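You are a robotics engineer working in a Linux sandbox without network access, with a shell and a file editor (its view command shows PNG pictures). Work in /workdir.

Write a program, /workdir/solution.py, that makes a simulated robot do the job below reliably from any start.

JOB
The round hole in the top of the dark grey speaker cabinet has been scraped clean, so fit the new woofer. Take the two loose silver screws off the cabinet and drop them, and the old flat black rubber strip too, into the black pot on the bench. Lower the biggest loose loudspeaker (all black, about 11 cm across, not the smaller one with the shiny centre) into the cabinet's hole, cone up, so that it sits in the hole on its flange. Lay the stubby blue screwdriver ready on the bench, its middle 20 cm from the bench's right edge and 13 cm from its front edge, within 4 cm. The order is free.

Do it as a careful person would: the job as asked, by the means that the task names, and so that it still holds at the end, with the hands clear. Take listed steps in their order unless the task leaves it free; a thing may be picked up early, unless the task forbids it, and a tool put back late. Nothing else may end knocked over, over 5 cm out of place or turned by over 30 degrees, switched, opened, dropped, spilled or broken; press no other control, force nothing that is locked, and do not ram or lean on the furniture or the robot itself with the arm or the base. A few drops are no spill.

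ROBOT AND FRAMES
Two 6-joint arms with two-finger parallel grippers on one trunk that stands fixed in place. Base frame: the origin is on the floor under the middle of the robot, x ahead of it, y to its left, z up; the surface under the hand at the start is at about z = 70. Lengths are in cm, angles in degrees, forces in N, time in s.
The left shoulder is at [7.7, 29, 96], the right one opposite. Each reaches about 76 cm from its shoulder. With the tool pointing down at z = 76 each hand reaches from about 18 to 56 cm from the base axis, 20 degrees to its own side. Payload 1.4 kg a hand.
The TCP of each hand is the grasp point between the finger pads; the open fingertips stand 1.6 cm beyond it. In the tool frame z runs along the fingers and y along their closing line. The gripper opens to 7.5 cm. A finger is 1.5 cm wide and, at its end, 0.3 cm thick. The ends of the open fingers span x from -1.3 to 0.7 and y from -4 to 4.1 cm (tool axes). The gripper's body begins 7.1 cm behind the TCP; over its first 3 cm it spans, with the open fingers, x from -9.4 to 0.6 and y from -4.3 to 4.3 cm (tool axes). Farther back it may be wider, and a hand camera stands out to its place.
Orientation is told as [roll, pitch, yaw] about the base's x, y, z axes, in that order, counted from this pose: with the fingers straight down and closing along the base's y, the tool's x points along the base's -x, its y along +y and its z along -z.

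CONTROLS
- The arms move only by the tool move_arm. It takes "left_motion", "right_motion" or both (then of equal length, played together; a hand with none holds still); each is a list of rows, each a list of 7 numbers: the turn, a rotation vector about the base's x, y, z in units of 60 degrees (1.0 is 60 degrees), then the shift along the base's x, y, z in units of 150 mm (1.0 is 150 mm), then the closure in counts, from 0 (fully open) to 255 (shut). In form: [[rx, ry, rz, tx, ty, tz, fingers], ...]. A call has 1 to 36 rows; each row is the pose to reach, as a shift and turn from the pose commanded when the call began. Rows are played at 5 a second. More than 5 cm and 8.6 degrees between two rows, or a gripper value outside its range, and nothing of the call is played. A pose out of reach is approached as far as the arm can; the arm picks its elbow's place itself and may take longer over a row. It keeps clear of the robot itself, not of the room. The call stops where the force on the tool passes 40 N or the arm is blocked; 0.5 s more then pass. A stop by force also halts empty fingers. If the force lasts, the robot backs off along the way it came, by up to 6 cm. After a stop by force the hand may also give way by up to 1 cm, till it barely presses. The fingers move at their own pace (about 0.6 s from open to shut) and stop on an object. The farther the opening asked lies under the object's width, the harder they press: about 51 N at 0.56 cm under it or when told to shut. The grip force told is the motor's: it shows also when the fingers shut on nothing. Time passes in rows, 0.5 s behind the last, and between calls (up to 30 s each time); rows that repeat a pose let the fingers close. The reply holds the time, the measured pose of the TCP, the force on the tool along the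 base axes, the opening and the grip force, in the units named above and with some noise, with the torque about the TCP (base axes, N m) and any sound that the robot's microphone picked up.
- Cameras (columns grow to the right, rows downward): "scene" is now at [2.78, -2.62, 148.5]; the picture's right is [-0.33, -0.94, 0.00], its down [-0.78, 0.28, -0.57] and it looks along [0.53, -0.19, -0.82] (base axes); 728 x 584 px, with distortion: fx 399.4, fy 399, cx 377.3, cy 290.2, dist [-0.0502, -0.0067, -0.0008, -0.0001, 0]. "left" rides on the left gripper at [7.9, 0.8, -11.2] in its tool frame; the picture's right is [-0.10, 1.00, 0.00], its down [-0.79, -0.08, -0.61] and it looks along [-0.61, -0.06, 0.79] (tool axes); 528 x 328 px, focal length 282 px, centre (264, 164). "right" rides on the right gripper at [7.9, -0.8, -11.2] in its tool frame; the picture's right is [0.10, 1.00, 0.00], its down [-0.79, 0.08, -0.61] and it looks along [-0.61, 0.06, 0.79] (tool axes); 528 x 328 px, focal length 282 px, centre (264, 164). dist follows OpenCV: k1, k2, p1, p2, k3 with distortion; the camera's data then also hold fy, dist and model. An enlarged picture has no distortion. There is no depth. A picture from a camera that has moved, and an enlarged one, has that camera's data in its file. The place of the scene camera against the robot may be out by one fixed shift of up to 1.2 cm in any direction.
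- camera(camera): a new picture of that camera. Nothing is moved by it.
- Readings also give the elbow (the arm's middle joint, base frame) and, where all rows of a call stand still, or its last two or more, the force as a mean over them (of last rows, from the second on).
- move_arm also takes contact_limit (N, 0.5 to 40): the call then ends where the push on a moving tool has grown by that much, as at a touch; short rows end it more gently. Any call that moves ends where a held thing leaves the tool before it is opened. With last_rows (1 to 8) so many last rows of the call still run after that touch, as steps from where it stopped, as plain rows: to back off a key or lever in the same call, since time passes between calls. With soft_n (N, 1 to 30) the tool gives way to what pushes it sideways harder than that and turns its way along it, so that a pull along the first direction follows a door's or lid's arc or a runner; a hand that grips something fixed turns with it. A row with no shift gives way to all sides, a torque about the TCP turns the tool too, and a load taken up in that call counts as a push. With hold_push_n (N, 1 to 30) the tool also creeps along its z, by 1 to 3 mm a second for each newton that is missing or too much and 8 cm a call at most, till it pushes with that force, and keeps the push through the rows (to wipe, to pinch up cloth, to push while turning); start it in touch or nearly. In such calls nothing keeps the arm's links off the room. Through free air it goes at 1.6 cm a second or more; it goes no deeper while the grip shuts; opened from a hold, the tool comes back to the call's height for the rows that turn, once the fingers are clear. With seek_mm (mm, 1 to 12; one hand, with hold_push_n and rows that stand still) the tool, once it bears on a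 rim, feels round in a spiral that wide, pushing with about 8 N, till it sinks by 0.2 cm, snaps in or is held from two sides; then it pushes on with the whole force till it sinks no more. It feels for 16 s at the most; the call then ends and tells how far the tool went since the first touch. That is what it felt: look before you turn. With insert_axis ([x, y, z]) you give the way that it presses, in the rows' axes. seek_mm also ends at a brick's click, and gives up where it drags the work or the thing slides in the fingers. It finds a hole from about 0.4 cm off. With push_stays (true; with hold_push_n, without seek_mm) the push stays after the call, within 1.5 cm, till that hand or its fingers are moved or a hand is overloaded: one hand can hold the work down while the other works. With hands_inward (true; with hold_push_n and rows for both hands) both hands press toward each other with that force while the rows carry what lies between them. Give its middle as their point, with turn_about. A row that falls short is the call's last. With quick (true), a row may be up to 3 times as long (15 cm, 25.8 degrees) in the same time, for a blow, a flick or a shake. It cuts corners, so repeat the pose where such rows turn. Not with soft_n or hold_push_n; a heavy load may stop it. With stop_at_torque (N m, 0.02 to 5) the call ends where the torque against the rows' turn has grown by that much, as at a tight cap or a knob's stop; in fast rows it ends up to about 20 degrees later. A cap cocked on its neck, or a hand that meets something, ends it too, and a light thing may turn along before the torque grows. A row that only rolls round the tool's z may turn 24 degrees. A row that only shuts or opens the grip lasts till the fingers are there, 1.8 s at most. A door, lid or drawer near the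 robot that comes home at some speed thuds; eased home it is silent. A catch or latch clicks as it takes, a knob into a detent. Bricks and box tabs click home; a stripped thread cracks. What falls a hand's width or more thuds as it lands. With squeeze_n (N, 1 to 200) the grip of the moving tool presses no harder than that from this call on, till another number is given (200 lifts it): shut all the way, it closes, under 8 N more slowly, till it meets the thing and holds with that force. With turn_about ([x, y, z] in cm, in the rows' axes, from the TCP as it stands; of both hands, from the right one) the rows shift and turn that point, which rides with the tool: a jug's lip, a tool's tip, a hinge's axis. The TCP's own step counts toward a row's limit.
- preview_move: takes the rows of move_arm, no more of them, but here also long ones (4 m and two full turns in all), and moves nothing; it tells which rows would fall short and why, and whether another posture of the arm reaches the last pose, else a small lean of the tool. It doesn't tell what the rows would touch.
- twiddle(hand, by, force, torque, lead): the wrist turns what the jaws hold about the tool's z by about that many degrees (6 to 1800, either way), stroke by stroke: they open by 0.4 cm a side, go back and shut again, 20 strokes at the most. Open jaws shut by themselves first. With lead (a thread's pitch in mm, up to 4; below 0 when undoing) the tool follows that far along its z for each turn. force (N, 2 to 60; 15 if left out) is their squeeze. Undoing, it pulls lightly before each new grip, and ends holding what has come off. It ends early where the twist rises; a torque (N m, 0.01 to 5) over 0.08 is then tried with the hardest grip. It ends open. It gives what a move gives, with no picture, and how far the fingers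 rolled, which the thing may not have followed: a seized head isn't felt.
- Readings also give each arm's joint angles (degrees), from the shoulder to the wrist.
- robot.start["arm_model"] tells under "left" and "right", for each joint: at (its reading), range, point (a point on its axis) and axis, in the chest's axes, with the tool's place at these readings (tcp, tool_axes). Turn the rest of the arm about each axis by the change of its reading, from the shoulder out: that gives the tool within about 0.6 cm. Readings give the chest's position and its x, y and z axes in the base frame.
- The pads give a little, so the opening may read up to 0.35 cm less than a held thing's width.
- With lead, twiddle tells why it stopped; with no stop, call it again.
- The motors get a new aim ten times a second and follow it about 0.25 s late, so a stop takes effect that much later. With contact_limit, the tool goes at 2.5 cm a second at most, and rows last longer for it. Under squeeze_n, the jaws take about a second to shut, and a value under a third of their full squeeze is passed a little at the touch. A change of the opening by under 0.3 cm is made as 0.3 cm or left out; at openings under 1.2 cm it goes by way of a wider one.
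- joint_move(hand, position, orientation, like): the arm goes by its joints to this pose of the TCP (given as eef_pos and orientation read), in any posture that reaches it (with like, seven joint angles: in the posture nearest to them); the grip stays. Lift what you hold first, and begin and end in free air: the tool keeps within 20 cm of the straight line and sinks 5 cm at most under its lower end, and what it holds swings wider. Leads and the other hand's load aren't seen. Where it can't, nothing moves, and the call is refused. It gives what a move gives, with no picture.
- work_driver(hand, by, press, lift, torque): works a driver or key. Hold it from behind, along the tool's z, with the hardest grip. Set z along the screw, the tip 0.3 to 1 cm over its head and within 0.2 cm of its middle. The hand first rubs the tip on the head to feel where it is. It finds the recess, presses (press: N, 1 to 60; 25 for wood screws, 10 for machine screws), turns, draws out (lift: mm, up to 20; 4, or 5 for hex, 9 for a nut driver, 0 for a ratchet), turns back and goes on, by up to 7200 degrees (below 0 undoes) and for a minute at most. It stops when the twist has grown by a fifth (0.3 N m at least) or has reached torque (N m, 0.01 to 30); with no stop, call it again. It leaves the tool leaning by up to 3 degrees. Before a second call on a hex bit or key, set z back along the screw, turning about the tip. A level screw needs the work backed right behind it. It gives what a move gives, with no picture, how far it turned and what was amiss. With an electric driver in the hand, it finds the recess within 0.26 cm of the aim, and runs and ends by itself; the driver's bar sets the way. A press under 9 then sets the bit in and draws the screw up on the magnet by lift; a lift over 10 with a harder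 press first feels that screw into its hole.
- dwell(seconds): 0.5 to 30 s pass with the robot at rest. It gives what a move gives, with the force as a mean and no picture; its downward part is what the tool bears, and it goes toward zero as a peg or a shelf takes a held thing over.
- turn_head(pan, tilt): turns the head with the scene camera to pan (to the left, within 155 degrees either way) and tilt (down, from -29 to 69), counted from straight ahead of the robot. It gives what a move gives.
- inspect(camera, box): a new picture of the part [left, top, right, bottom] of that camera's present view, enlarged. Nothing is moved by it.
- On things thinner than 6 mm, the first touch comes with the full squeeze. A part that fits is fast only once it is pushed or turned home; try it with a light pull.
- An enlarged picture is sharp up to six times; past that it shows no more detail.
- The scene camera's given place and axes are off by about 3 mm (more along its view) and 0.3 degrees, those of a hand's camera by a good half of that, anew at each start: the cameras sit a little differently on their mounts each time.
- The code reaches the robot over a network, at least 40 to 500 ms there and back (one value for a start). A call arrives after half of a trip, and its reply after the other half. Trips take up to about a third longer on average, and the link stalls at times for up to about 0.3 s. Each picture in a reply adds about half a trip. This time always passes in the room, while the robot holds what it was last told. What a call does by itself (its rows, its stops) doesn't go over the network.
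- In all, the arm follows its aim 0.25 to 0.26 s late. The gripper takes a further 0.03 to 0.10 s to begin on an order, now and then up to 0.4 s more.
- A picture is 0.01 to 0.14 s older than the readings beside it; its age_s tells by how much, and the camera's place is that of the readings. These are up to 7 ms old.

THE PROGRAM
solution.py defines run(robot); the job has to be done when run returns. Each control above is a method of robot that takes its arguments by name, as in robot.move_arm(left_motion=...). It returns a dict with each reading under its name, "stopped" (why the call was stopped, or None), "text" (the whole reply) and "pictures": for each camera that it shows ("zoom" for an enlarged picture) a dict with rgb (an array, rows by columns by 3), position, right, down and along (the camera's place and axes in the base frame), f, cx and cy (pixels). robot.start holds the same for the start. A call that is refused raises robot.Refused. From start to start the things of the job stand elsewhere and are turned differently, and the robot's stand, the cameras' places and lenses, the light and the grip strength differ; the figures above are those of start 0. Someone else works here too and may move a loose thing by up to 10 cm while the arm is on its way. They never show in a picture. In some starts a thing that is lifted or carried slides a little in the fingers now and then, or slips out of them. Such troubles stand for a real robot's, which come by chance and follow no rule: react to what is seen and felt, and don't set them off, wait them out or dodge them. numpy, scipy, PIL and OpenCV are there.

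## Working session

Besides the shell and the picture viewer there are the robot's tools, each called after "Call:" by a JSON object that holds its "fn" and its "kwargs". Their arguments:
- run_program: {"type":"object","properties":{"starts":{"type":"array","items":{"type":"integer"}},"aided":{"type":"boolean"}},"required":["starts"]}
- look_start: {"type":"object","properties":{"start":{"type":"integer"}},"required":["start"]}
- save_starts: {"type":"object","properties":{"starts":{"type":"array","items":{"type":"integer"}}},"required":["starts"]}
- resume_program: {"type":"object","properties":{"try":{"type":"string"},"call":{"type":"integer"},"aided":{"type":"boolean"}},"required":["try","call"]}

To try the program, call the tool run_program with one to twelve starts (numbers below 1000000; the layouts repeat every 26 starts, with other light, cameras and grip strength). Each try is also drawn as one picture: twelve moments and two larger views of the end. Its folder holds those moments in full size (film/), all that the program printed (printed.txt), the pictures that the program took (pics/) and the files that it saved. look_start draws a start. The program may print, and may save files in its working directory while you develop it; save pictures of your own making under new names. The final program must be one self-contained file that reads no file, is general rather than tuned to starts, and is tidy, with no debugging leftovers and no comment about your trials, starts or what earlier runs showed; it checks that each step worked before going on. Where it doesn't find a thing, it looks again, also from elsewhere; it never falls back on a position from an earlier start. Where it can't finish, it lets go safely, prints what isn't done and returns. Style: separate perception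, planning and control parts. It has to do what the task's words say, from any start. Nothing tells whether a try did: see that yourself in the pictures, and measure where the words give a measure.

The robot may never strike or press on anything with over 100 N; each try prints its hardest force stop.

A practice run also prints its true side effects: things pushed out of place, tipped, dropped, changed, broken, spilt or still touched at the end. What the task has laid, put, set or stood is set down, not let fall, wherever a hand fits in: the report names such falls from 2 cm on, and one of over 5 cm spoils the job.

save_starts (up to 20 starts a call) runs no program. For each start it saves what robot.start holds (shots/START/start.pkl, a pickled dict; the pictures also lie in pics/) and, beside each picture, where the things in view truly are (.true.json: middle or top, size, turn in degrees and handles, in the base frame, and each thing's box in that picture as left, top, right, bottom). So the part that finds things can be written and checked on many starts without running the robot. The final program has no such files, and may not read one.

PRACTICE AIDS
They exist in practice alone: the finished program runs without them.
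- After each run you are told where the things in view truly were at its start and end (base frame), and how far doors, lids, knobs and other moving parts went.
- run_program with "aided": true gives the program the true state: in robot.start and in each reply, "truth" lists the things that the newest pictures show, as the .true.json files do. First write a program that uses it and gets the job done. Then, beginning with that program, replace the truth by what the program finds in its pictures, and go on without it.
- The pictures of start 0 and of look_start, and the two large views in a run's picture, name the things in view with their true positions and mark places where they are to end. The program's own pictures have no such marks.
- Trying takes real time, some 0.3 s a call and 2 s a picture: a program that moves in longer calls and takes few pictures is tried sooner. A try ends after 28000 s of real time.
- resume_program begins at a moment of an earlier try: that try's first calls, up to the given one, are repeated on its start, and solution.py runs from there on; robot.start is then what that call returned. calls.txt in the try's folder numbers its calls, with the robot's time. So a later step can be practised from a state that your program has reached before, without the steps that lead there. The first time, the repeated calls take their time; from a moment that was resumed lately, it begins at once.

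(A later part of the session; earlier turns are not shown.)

```bash
cd /workdir; wc -l src/*; cat src/1_geometry.py src/2_perception.py
```

```text
  212 src/1_geometry.py
  410 src/2_perception.py
  282 src/3_planning.py
  146 src/4_control.py
   89 src/5_skills.py
  302 src/6_job.py
 1441 total
"""Fit a woofer into a speaker cabinet and tidy the bench.

Lengths are in cm and angles in degrees, in the robot's base frame. The head
camera finds the things; before each grasp the hand's own camera measures them
again, so that errors in the arm's readings cancel out.

Parts: geometry, perception, planning, control, skills, the job.
"""
from contextlib import suppress
from dataclasses import dataclass, field, replace
from functools import lru_cache
from itertools import islice, product, takewhile

import cv2
import numpy as np
from scipy import ndimage
from scipy.optimize import least_squares
from scipy.spatial.transform import Rotation

# Sizes of the things.
BENCH_Z = 70.0
CABINET_Z = BENCH_Z + 16.9           # the top panel; its frame is at the hole, x along the long side
CABINET_X = (-8.15, 12.9)
CABINET_HALF_WIDTH = 8.55
CABINET_FEET = [(x, y) for x in (-6.45, 11.05) for y in (-6.85, 6.85)]
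FOOT_RADIUS, FOOT_HEIGHT = 1.6, 2.6
HOLE_RING = 5.5                      # radius of the pale ring round the hole
POT_Z, POT_RING = BENCH_Z + 8.5, 5.1
WOOFER_HEIGHT = 4.8                  # its frame is on top of the flange, x through an ear
WOOFER_RADIUS, MAGNET_RADIUS, EAR_RADIUS, EYELET_RADIUS = 5.65, 3.4, 6.65, 6.05
STRIP_LENGTH = 7.9
DRIVER_RADIUS, DRIVER_HANDLE = 1.65, -2.4   # its frame is at its middle, x toward the blade
SCREW_HEAD = 1.3                     # height of an upright screw's head

EDGES = {"front edge": 0, "right edge": 90}     # the bench's edges, with the way from each onto the bench


class Failed(Exception):
    """A step did not work out; it may be tried again."""


# --------------------------------------------------------------------------
# Geometry
# --------------------------------------------------------------------------

UP = np.array([0.0, 0.0, 1.0])


def turn(axis, degrees):
    return Rotation.from_euler(axis, degrees, degrees=True).as_matrix()


def heading(degrees):
    return np.array([np.cos(np.radians(degrees)), np.sin(np.radians(degrees)), 0.0])


def bearing(vector):
    return float(np.degrees(np.arctan2(vector[1], vector[0])))


def wrap(degrees, period=360.0):
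    return (degrees + period / 2) % period - period / 2


def length(vector):
    return np.linalg.norm(vector, axis=-1)


def unit(vector):
    return vector / length(vector)[..., None]


def at_height(point, z):
    return np.array([point[0], point[1], z], float)


def circle(radius, count):
    return radius * np.array([heading(360 * k / count) for k in range(count)])


@dataclass(frozen=True, eq=False)
class Pose:
    """A place p and the axes R (as columns) of a frame."""
    p: np.ndarray
    R: np.ndarray

    @staticmethod
    def level(point, yaw=0.0):
        return Pose(np.array(point, float), turn("z", yaw))

    @property
    def yaw(self):
        return bearing(self.R[:, 0])

    @property
    def tilt(self):
        return float(np.degrees(np.arccos(np.clip(self.R[2, 2], -1, 1))))

    def apply(self, points):
        return np.asarray(points, float) @ self.R.T + self.p

    def local(self, points):
        return (np.asarray(points, float) - self.p) @ self.R

    def __matmul__(self, other):
        return Pose(self.apply(other.p), self.R @ other.R)

    def inverse(self):
        return Pose(-self.p @ self.R, self.R.T)

    def shifted(self, shift):
        return Pose(self.p + shift, self.R)

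    def moved(self, step):
        """This pose after a step: a rotation vector in degrees, then a shift."""
        return Pose(self.p + step[3:], Rotation.from_rotvec(step[:3], degrees=True).as_matrix() @ self.R)

    def step_to(self, other):
        return np.r_[Rotation.from_matrix(other.R @ self.R.T).as_rotvec(degrees=True), other.p - self.p]


def tool_axes(azimuth, lean, roll=0.0):
    """Axes of a tool that leans from straight down toward azimuth, then rolls about its fingers."""
    return turn("z", azimuth) @ turn("y", 180 - lean) @ turn("z", roll)


@dataclass(frozen=True, eq=False)
class Block:
    """An upright box whose top is centred on frame, widened all round by radius."""
    frame: Pose
    half_size: tuple = (0.0, 0.0)
    radius: float = 0.0
    depth: float = 200.0

    def distance(self, points):
        local = self.frame.local(points)
        beyond = abs(local[..., :2]) - self.half_size
        aside = length(beyond.clip(0)) + beyond.max(-1).clip(max=0) - self.radius
        above = np.maximum(local[..., 2], -self.depth - local[..., 2])
        return np.hypot(aside.clip(0), above.clip(0)) + np.maximum(aside, above).clip(max=0)


# --------------------------------------------------------------------------
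# The robot's shape and kinematics. A solid is a pair (points, radius): their
# hull, thickened by the radius. A posture is the six joint angles: swing,
# shoulder, elbow, wrist pitch, wrist yaw, roll.
# --------------------------------------------------------------------------

SIDE = {"left": 1, "right": -1}
PLATE = Block(Pose.level((4.8, 0.0, 86.2)), (12.0, 43.0), depth=5.4)     # the arms stand on it
PLATE_POINTS = PLATE.frame.apply(list(product((-12, 0, 12), np.linspace(-43, 43, 23), (0, -PLATE.depth))))
JOINT_LIMITS = np.array([(-148, 148), (-88, 118), (14, 175), (-88, 88), (-88, 88), (-118, 118)], float)
SHOULDER_OFFSET, UPPER_ARM, FOREARM, FOREARM_CRANK, WRIST_LINK = 2.0, 26.4, 25.22, 13.76, 7.4
WRIST = np.array([-4.4, 0.0, -16.63])      # these three in the tool frame
CAMERA = np.array([7.9, 0.0, -11.2])
FINGERTIP = np.array([0.0, 0.0, 1.6])
GRIPPER_BODY = np.array(list(product(np.linspace(-9.4, 0.6, 5), (-4.5, 0, 4.5), (-7.1, -10.0))))


def shoulder(hand):
    return np.array([6.0, 30.0 * SIDE[hand], 96.0])


def posture(hand, pose):
    """The posture for a tool pose; out of reach, the elbow comes out beyond its limit."""
    wrist = pose.apply(WRIST) - shoulder(hand)
    swing = bearing(wrist)
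    pitch, yaw, roll = Rotation.from_matrix(turn("z", -swing) @ pose.R @ turn("y", -90)).as_euler("YZX")
    out = length(wrist[:2]) - SHOULDER_OFFSET - WRIST_LINK * np.cos(pitch)
    up = wrist[2] + WRIST_LINK * np.sin(pitch)
    bend = np.arccos(np.clip((out ** 2 + up ** 2 - UPPER_ARM ** 2 - FOREARM ** 2) / (2 * UPPER_ARM * FOREARM), -1, 1))
    lift = np.arctan2(out, up) - np.arctan2(FOREARM * np.sin(bend), UPPER_ARM + FOREARM * np.cos(bend))
    return (np.degrees([0, lift, bend, pitch - lift - bend, yaw, roll])
            + (swing, 0, FOREARM_CRANK, 90 - FOREARM_CRANK, 0, 0))


def joint_margin(angles):
    return min((angles - JOINT_LIMITS[:, 0]).min(), (JOINT_LIMITS[:, 1] - angles).min())


def skeleton(hand, angles):
    """The places of the joints in a posture, and the tool's pose."""
    swing, lift, elbow, pitch, yaw, roll = angles
    slopes = np.radians([90, lift, lift + elbow - FOREARM_CRANK, lift + elbow + pitch])[:, None]
    links = np.c_[[SHOULDER_OFFSET, UPPER_ARM, FOREARM, WRIST_LINK]]
    joints = shoulder(hand) + np.cumsum(links * (np.sin(slopes) * heading(swing) + np.cos(slopes) * UP), 0)
    axes = (turn("z", swing) @ turn("YZX", (lift + elbow + pitch - 90, yaw, roll)) @ turn("y", 90))
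    return joints, Pose(joints[-1] - axes @ WRIST, axes)


@lru_cache
def finger_points(gap, side):
    """Points on the edges of one wedge-shaped finger, in the tool frame."""
    points = []
    for z in (1.6, 0.8, 0.0, -0.8, -2.0, -3.4, -4.8, -6.2):
        thickness = np.interp(-z, (-1.6, 0.8, 6.2), (0.3, 0.7, 2.6))
        for x, y in product(np.linspace(0.6, z - 2.0, 3), (0, thickness)):
            points.append((x, side * (gap / 2 + y), z))
    return np.array(points)


def finger_solids(tool, gap):
    return [(tool.apply(finger_points(gap, side)), 0.1) for side in (-1, 1)]


def arm_solids(joints, tool):
    """The gripper's body, the camera, the gripper's motor, the wrist and the forearm."""
    return [(tool.apply(GRIPPER_BODY), 0.2),
            (tool.apply([CAMERA, CAMERA - (4, 0, 1)]), 2.2),
            (tool.apply([WRIST + (0, 0, 4.5)]), 3.2),
            (np.linspace(joints[2], joints[3], 3), 4.3),
            (np.linspace(joints[1], joints[2], 6), 4.0)]
# --------------------------------------------------------------------------
# Perception: from pictures to poses
# --------------------------------------------------------------------------

LIGHT, COOL, GREEN = range(3)   # channels: log brightness, log blue over red, log green over red


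class View:
    """A picture with its camera. Whatever lies behind the given solids is masked out.

    doubts tells by how much things may seem tilted, and too high or low,
    because the camera is not quite where it is said to be.
    """

    def __init__(self, camera, picture, solids, doubts):
        self.camera = camera
        self.tilt_doubt, self.height_doubt = doubts
        self.origin = np.array(picture["position"], float)
        self.axes = np.array([picture[name] for name in ("right", "down", "along")], float)
        self.focal = np.array([picture["f"], picture.get("fy", picture["f"])])
        self.centre = np.array([picture["cx"], picture["cy"]])
        self.distortion = np.array(picture.get("dist", np.zeros(5)), float)
        self.rgb = np.asarray(picture["rgb"], np.float32)
        self.size = np.array(self.rgb.shape[1::-1])
        self.hidden = np.zeros(self.rgb.shape[:2], np.uint8)
        for points, radius in solids:
            pixels = self.project(points[:, None] + circle(radius, 8) @ self.axes).reshape(-1, 2)
            pixels = pixels[np.isfinite(pixels[:, 0])].clip(-30000, 30000)
            if len(pixels) > 2:
                cv2.fillConvexPoly(self.hidden, cv2.convexHull(pixels.astype(np.int32)), 1)

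    def project(self, points):
        """Pixels of points; NaN for those behind the camera."""
        x, y, z = np.moveaxis((np.asarray(points, float) - self.origin) @ self.axes.T, -1, 0)
        z = np.where(z > 0.5, z, np.nan)
        x, y = x / z, y / z
        k1, k2, p1, p2, k3 = self.distortion
        r2 = np.minimum(x * x + y * y, 2.5)
        radial = 1 + r2 * (k1 + r2 * (k2 + r2 * k3))
        bent = (x * radial + 2 * p1 * x * y + p2 * (r2 + 2 * x * x),
                y * radial + 2 * p2 * x * y + p1 * (r2 + 2 * y * y))
        return np.stack(bent, -1) * self.focal + self.centre

    def rays(self, pixels):
        flat = (np.asarray(pixels, float) - self.centre) / self.focal
        flat = cv2.undistortPoints(flat.reshape(-1, 1, 2), np.eye(3), self.distortion).reshape(flat.shape)
        return unit(flat @ self.axes[:2] + self.axes[2])

    def onto(self, point, z):
        """Where the line of sight to point is at height z."""
        return self.origin + (point - self.origin) * (z - self.origin[2]) / (point[2] - self.origin[2])

    def scale(self, point):
        """Pixels per cm at point."""
        return self.focal[0] / max((point - self.origin) @ self.axes[2], 1.0)

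    def channels(self, blur):
        red, green, blue = np.moveaxis(cv2.GaussianBlur(self.rgb, (0, 0), max(blur, 0.5)) + 6, -1, 0)
        image = np.log(np.dstack([(red + green + blue) / 3, blue / red, green / red]))
        image[self.hidden > 0] = np.nan
        return image

    def plan(self, frame, reach, cell):
        """The channels on a square grid in the xy plane of frame, indexed [x, y], and the grid's points."""
        steps = cell * np.arange(-round(reach / cell), round(reach / cell) + 1)
        points = frame.apply(np.stack(np.meshgrid(steps, steps, [0.0], indexing="ij"), -1)[:, :, 0])
        return sample(self.channels(0.4 * cell * self.scale(frame.p)), self.project(points)), points


def sample(image, pixels):
    """Values of image at a two-dimensional array of pixels; NaN outside it."""
    pixels = np.nan_to_num(pixels, nan=-9.0).clip(-9, 9999).astype(np.float32)
    return cv2.remap(image, pixels, None, cv2.INTER_LINEAR, borderValue=(np.nan,) * 3)


def woody(plan):
    """Which cells of a plan have the colour of the bench's wood."""
    warm = plan[..., COOL] < -0.2
    hue = plan[..., GREEN] - 0.3 * plan[..., COOL]
    usual = hue[warm & (abs(hue) < 0.12)]
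    return warm & (abs(hue - (np.median(usual) if usual.size else 0)) < 0.06)


@dataclass(frozen=True)
class Pattern:
    """How a thing looks in a plane, at height z if the plane is level.

    A probe is (channel, contrast, spot, places beside it): the spot exceeds
    all those places by the contrast. The look repeats after a turn by period.
    """
    z: float
    period: float
    probes: list
    least_score: float = 0.6
    cell: float = 0.25


def ring_pattern(z, radius):
    return Pattern(z, 0, [(LIGHT, 0.3, radius * u, [(radius - 0.9) * u, (radius + 0.9) * u])
                          for u in circle(1, 28)[:, :2]]
                   + [(LIGHT, 0.7, radius * u, [0.6 * radius * u]) for u in circle(1, 20)[:, :2]], 0.5)


HOLE = ring_pattern(CABINET_Z, HOLE_RING)
POT = ring_pattern(POT_Z, POT_RING)
WOOFER = Pattern(BENCH_Z + WOOFER_HEIGHT, 0,
                 [(COOL, 0.35, r * u, [6.5 * u]) for u in circle(1, 24)[:, :2] for r in (3.0, 5.0)], 0.5, 0.4)
STRIP = Pattern(BENCH_Z + 0.2, 180,
                [(COOL, 0.35, (x, 0), [(x, -1.2), (x, 1.2)]) for x in np.linspace(-3.2, 3.2, 9)]
                + [(COOL, 0.35, (3.3 * end, 0), [(4.6 * end, 0)]) for end in (-1, 1)])
DRIVER = Pattern(BENCH_Z + DRIVER_RADIUS + 0.3, 360,
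                 [(COOL, 0.35, (x, y), [(-2.0, y)]) for x in (-4.1, 0.15) for y in (-0.7, 0, 0.7)]
                 + [(COOL, 0.8, (x, 0), [(x, -2.6), (x, 2.6), (end, 0.8), (end, -0.8)])
                    for x, end in ((-4.1, -5.6), (0.15, 1.8))]
                 + [(COOL, 0.3, (-2.0, y), [(-2.0, 2.4 * y)]) for y in (-1.1, 1.1)]
                 + [(COOL, 0.2, (x, 0), [(x, -0.9), (x, 0.9)]) for x in (1.8, 2.8, 3.8)])
SCREW = Pattern(0.3, 360,   # the head at the origin, the shank along x
                [(LIGHT, 0.5, (0, y), [(0, -0.58), (0, 0.58), (-0.6, 0)]) for y in (-0.18, 0, 0.18)]
                + [(LIGHT, 0.35, (x, 0), [(x, -0.4), (x, 0.4)]) for x in (0.55, 0.7, 0.85)], 0.55, 0.07)


def match(view, pattern, frame, reach, allowed=None, yaws=None):
    """Poses in the xy plane of frame, within reach, at which the pattern shows; best first.

    allowed(plan, points) may rule out places.
    """
    cell = pattern.cell
    margin = 2 + round(max(length(np.array(probe[3])).max() for probe in pattern.probes) / cell)
    plan, points = view.plan(frame, reach + margin * cell, cell)
    layers, core = np.moveaxis(plan, -1, 0).copy(), np.s_[margin:-margin, margin:-margin]
    size = len(points) - 2 * margin
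    if yaws is None:
        yaws = np.arange(0, pattern.period or 1, 7.5)
    scores = np.zeros((len(yaws), size, size), np.float32)

    def around(channel, offset):
        i, j = margin + np.rint(offset / cell).astype(int)
        return layers[channel, i:i + size, j:j + size]

    for score, yaw in zip(scores, yaws):
        spin = turn("z", yaw)[:2, :2]
        for channel, contrast, spot, beside in pattern.probes:
            excess = around(channel, spin @ spot) - np.max([around(channel, spin @ b) for b in beside], axis=0)
            score += np.where(np.isnan(excess), 0.3, np.tanh(1.5 * excess / contrast).clip(-0.3))
    scores /= len(pattern.probes)
    if allowed:
        scores *= allowed(plan, points)[core]

    points = points[core]
    while scores.max() > pattern.least_score:
        k, i, j = np.unravel_index(scores.argmax(), scores.shape)
        close = length(points - points[i, j]) < max(0.8 * margin * cell, 1.3)
        turns = wrap(yaws - yaws[k], pattern.period or 360)
        weight = (scores[:, close] - scores[k, i, j] + 0.08).clip(0) * (abs(turns) < 30)[:, None]
        weight /= weight.sum()
        yield Pose(weight.sum(0) @ points[close], frame.R @ turn("z", yaws[k] + weight.sum(1) @ turns))
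        scores[:, close] = 0


def find_on_bench(view, pattern, near, reach, area=None):
    """Level poses at which the pattern shows with bare wood about it; best first."""
    def allowed(plan, points):
        wood, seen = (ndimage.uniform_filter(cells.astype(float), round(16 / pattern.cell))
                      for cells in (woody(plan), np.isfinite(plan[..., LIGHT])))
        return (wood > (0.25 if pattern is WOOFER else 0.4) * seen) & (area(points) if area else True)

    return match(view, pattern, Pose.level(at_height(near, pattern.z)), reach, allowed)


@dataclass
class Bench:
    """The direction from the bench's front to its back, and a point on each edge seen so far."""
    yaw: float = 0.0
    edges: dict = field(default_factory=dict)

    def inward(self, edge):
        return heading(self.yaw + EDGES[edge])

    def holds(self, points, margin):
        return np.all([(points - point) @ self.inward(edge) > margin for edge, point in self.edges.items()], axis=0)

    def point(self, distances):
        """The point at the given distances from the edges."""
        return BENCH_Z * UP + sum((self.edges[edge] @ self.inward(edge) + distance) * self.inward(edge)
                                  for edge, distance in distances.items())


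def bench_yaw(view, near):
    """The direction from the robot across the bench, square to the wood's grain."""
    plan, _ = view.plan(Pose.level(at_height(near, BENCH_Z)), 22, 0.2)
    bare = ndimage.binary_erosion(ndimage.median_filter(woody(plan), 5), iterations=5)
    slope_x, slope_y = np.gradient(plan[..., LIGHT])
    slopes = np.nan_to_num(slope_x + 1j * slope_y)[bare]
    return float(np.degrees(np.angle(np.sum(slopes ** 2 / (abs(slopes) + 0.01)))) / 2)


def find_edge(view, near, inward, reach):
    """A pose on the straight line where the wood's warm colour ends, x pointing onto the wood; or None."""
    best, best_support, cell = None, 9.0, 0.25
    for yaw in bearing(inward) + np.arange(-6, 6.1, 0.75):
        plan, points = view.plan(Pose.level(at_height(near, BENCH_Z), yaw), reach, cell)
        band = cv2.blur(np.nan_to_num(plan), (7, 3))
        unseen = ndimage.maximum_filter(np.isnan(plan[..., COOL]), (17, 7))
        wood = np.roll(ndimage.uniform_filter(woody(plan).astype(float), (12, 7)), -8, 0) > 0.7
        sharp, lasting = (np.roll(band, cells, 0) - np.roll(band, -cells, 0) for cells in (2, 7))
        step = np.minimum(sharp[..., COOL] + 0.15 * abs(sharp[..., LIGHT]), 2 * lasting[..., COOL])
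        votes = (1.7 * np.tanh(step / 0.15).clip(0) - 0.7) * (wood & ~unseen)
        row = 15 + votes[15:-15].sum(1).argmax()
        if votes[row].sum() * cell > best_support:
            best_support = votes[row].sum() * cell
            best = Pose.level(np.average(points[row], 0, votes[row].clip(0)), yaw)
    return best


def fit_pose(prior, errors, doubts, guess):
    """The pose that makes errors(pose) small, ignoring stray ones.

    doubts tells by how much its tilt, yaw and height may differ from prior's.
    """
    tilt, yaw, height = doubts
    result = least_squares(lambda step: np.r_[errors(prior.moved(step)), step / (tilt, tilt, yaw, 5, 5, height)],
                           prior.step_to(guess), loss="soft_l1", x_scale=[5, 5, 5, 1, 1, 1], max_nfev=40)
    return prior.moved(result.x)


def fit_ring(view, prior, radius, reach=1.4):
    """The pose of a pale ring that shows within reach of prior, or None."""
    scale, outward = view.scale(prior.p), circle(1, 60)
    flattening = max(abs(unit(view.origin - prior.p) @ prior.R[:, 2]), 0.15)
    light = view.channels(0.1 * scale * flattening)[..., LIGHT].copy()

    shifts = np.array(list(product(np.arange(-reach, reach, 0.16), np.arange(-reach, reach, 0.16 * flattening))))
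    pose, most = None, 0
    for tilt in view.tilt_doubt * np.arange(-2, 3):
        tilted = prior.moved(np.r_[tilt * unit(np.cross(UP, view.origin - prior.p)), 0, 0, 0])
        inner, middle, outer = (sample(light, view.project(tilted.apply(r * outward)) + scale * shifts[:, None])
                                for r in (radius - 0.8, radius, radius + 0.8))
        support = np.nan_to_num(np.tanh((middle - np.maximum(inner, outer)) / 0.3)).clip(0).sum(1)
        if support.max() >= most:
            pose, most = tilted.shifted(shifts[support.argmax()] @ view.axes[:2]), support.max()

    for window in (1.0, 0.6, 0.4):
        offsets = np.arange(-window - 0.5, window + 0.51, 0.05)
        pixels = view.project(pose.apply(outward[:, None] * (radius + offsets)[:, None]))
        across = sample(light, pixels)
        ridge = np.nan_to_num(across[:, 10:-10] - np.maximum(across[:, :-20], across[:, 20:]))
        seen = ridge.max(1) > 0.12
        if seen.sum() < 22:
            return None
        weight = (ridge - 0.5 * ridge.max(1, keepdims=True)).clip(0)[seen]
        found = (np.nan_to_num(pixels[seen, 10:-10]) * weight[..., None]).sum(1) / weight.sum(1, keepdims=True)
        ring = view.project(pose.apply(radius * outward))
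        normals = unit(np.roll(ring, 1, 0) - np.roll(ring, -1, 0))[seen, ::-1] * (1, -1)

        def errors(trial):
            misses = view.project(trial.apply(radius * outward[seen])) - found
            return np.nan_to_num((misses * normals).sum(1) / max(0.07 * scale, 0.55), nan=9.0)

        pose = fit_pose(prior, errors, (view.tilt_doubt, 0.01, view.height_doubt), pose)
    return pose if (abs(errors(pose)) < 1.3).sum() >= max(22, 0.7 * seen.sum()) else None


def find_ring(view, pattern, radius, near, reach):
    """The pose of a pale ring within reach of the pose near, turned like it; or None."""
    for rise in (0, -view.height_doubt, view.height_doubt):
        for rough in match(view, pattern, Pose.level(at_height(near.p, pattern.z + rise), near.yaw), reach):
            pose = fit_ring(view, rough, radius)
            if pose and pose.tilt < 12 and abs(pose.p[2] - pattern.z) < 3.5:
                return pose
    return None


def cabinet_yaw(view, hole):
    """The turn about the hole at which the cabinet's outline and dark feet fit best."""
    image = view.channels(0.07 * view.scale(hole))
    outline = [((x, side * CABINET_HALF_WIDTH, 0.2), (0, side, 0))
               for x in np.linspace(-4, 8.5, 12) for side in (-1, 1)]
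    outline += [((x, y, 0.2), (np.sign(x), 0, 0)) for x in CABINET_X for y in np.linspace(-4.5, 4.5, 12)]
    edge, outward = np.moveaxis(np.array(outline, float), 1, 0)
    feet = np.array([[(x, y, 0.3) for x, y in CABINET_FEET]])
    panel = np.nanmedian(sample(image, view.project(hole + circle(6.8, 40)[None]))[..., LIGHT])

    def score(yaw):
        pose = Pose.level(hole, yaw)
        inside, outside = sample(image, view.project(pose.apply([edge - 0.3 * outward, edge + 0.3 * outward])))
        darkness = panel - sample(image, view.project(pose.apply(feet)))[..., LIGHT]
        return (np.nan_to_num(np.tanh(length(inside - outside) / 0.4)).mean()
                + 0.5 * np.nan_to_num(np.tanh(darkness / 0.4)).mean())

    return max(np.arange(0, 360, 1.5), key=score)


def ring_kernel(inner, outer, cell):
    steps = cell * np.arange(-round(outer / cell), round(outer / cell) + 1)
    radii = np.hypot(*np.meshgrid(steps, steps))
    kernel = ((inner <= radii) & (radii <= outer)).astype(np.float32)
    return kernel / kernel.sum()


def eyelet_spots(view, plane, grey):
    """Places and strengths of the small pale rings on an even, grey ground in a plane."""
    cell = 0.05
    plan, points = view.plan(plane, 10, cell)
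    plan = np.nan_to_num(plan - grey, nan=2.0)
    ring, ground = ring_kernel(0.12, 0.26, cell), ring_kernel(0.34, 0.48, cell)
    around = cv2.filter2D(plan, -1, ground)
    uneven = cv2.filter2D(plan[..., LIGHT] ** 2, -1, ground) - around[..., LIGHT] ** 2
    paler = np.tanh(cv2.morphologyEx(plan[..., LIGHT], cv2.MORPH_TOPHAT, np.ones((13, 13), np.uint8)) / 0.35)
    shape = cv2.filter2D(paler, -1, ring) - cv2.filter2D(paler, -1, ground)
    strength = (shape - 0.5 * np.sqrt(uneven.clip(0)) - length(around[..., COOL:])
                - (abs(around[..., LIGHT]) - 0.5).clip(0))
    peaks = (shape == cv2.dilate(shape, np.ones((11, 11), np.uint8))) & (strength > 0.1)
    slopes = np.stack(np.gradient(shape), -1)[peaks]
    bends = np.stack([ndimage.correlate1d(shape, (-1, 2, -1), axis) for axis in (0, 1)], -1)[peaks]
    return points[peaks] + cell * slopes / (bends + 1e-6) @ plane.R[:, :2].T, strength[peaks]


def fit_woofer(view, prior, yaw_reach=45, tilt_doubt=None):
    """The woofer's pose near prior from the silver eyelets in at least three of its ears, or None."""
    doubts = (tilt_doubt or view.tilt_doubt, 30, view.height_doubt)
    eyelets, scale = circle(EYELET_RADIUS, 4), view.scale(prior.p)
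    image = view.channels(0.1 * scale)

    def colours(pose, radii):
        values = sample(image, view.project(pose.apply([circle(radius, 36) for radius in radii]))).reshape(-1, 3)
        return values[np.isfinite(values[:, LIGHT])]

    cone = colours(prior, (2.0, 3.0, 4.0))
    if len(cone) < 30:
        return None
    grey = np.median(cone, axis=0)
    spots, strengths = eyelet_spots(view, prior, grey)
    spots, guesses = view.project(spots), {}
    for spin in np.arange(-yaw_reach, yaw_reach + 1, 3.0):
        turned = prior @ Pose.level((0, 0, 0), spin)
        gaps = spots[:, None] - np.nan_to_num(view.project(turned.apply(eyelets)), nan=-999.0)
        for shift in gaps[length(gaps) < 3.2 * scale]:
            merit = strengths[:, None] * (1 - (length(gaps - shift) / (0.9 * scale)) ** 2)
            chosen = tuple(np.where(merit.max(0) > 0, merit.argmax(0), -1))
            if chosen.count(-1) <= 1:
                guesses[chosen] = turned

    best, best_merit = None, 0.4
    for chosen, guess in guesses.items():
        used = np.array(chosen) >= 0
        found = np.array(chosen)[used]

        def errors(trial):
            misses = view.project(trial.apply(eyelets[used])) - spots[found]
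            return np.nan_to_num(misses, nan=999.0).ravel() / (0.025 * scale)

        pose = fit_pose(guess, errors, doubts, guess)
        strain = np.sum(np.r_[errors(pose) / 3, guess.step_to(pose)[[0, 1, 2, 5]] / (doubts[0], *doubts)] ** 2)
        rim = length((colours(pose, (4.4, 5.3)) - grey) * (0.2, 1, 1))
        merit = strengths[found].sum() - 0.02 * strain - 2 * np.mean(rim > 0.2)
        if merit > best_merit:
            best, best_merit = pose, merit
    return best


def seek_woofer(view, prior, yaw_reach):
    """The woofer's pose where prior may be several cm out, or None."""
    fits = (fit_woofer(view, prior.shifted(shift @ view.axes), yaw_reach) for shift in (np.zeros(3), *circle(3, 6)))
    return next(filter(None, fits), None)


def confirm(view, pattern, near):
    """The pose of a thing on the bench if it shows clearly in a close view, else None."""
    if pattern is not WOOFER:
        return next(find_on_bench(view, replace(pattern, least_score=0.8), near, 4), None)
    rough = next(find_on_bench(view, pattern, near, 4), None)
    pose = rough and fit_woofer(view, rough)
    return pose if pose and pose.tilt < 12 and length(pose.p - rough.p) < 4 else None


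@dataclass(frozen=True, eq=False)
class Screw:
    """The middle of a screw's head, the height of what it rests on, and whether it stands on its tip."""
    head: np.ndarray
    ground: float
    upright: bool


def find_screws(view, surface, reach, allowed):
    """The screws on a surface. One that stands looks like one that lies with its tip toward the camera."""
    screws = []
    for pose in match(view, SCREW, surface.shifted(SCREW.z * UP), reach, allowed):
        upright = abs(wrap(pose.yaw - bearing(view.origin - pose.p))) < 12
        head = view.onto(pose.p, surface.p[2] + SCREW_HEAD) if upright else pose.p
        screws.append(Screw(head, surface.p[2], upright))
    return screws


def screws_on_cabinet(view, cabinet):
    def pale_on_panel(plan, points):
        x, y, _ = np.moveaxis(cabinet.local(points), -1, 0)
        panel = ((CABINET_X[0] + 0.5 < x) & (x < CABINET_X[1] - 0.5) & (abs(y) < CABINET_HALF_WIDTH - 0.5)
                 & (np.hypot(x, y) > HOLE_RING + 0.6))
        light, cool, _ = np.moveaxis(plan - np.nanmedian(plan[panel], axis=0), -1, 0)
        return panel & (cv2.blur(light, (5, 5)) > 0.35) & (cool > -0.4)

    return find_screws(view, cabinet @ Pose.level((np.mean(CABINET_X), 0, 0)), 10.5, pale_on_panel)


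def sight_screw(view, head, reach):
    """Where an upright screw's head is, seen from the side, if it is as far away as head; or None."""
    sight = unit(at_height(view.origin - head, 0))
    facing = Pose(head, np.c_[-UP, np.cross(UP, sight), sight])
    pose = next(match(view, SCREW, facing, reach, yaws=np.array([-6.0, 0.0, 6.0])), None)
    return pose and pose.p
```

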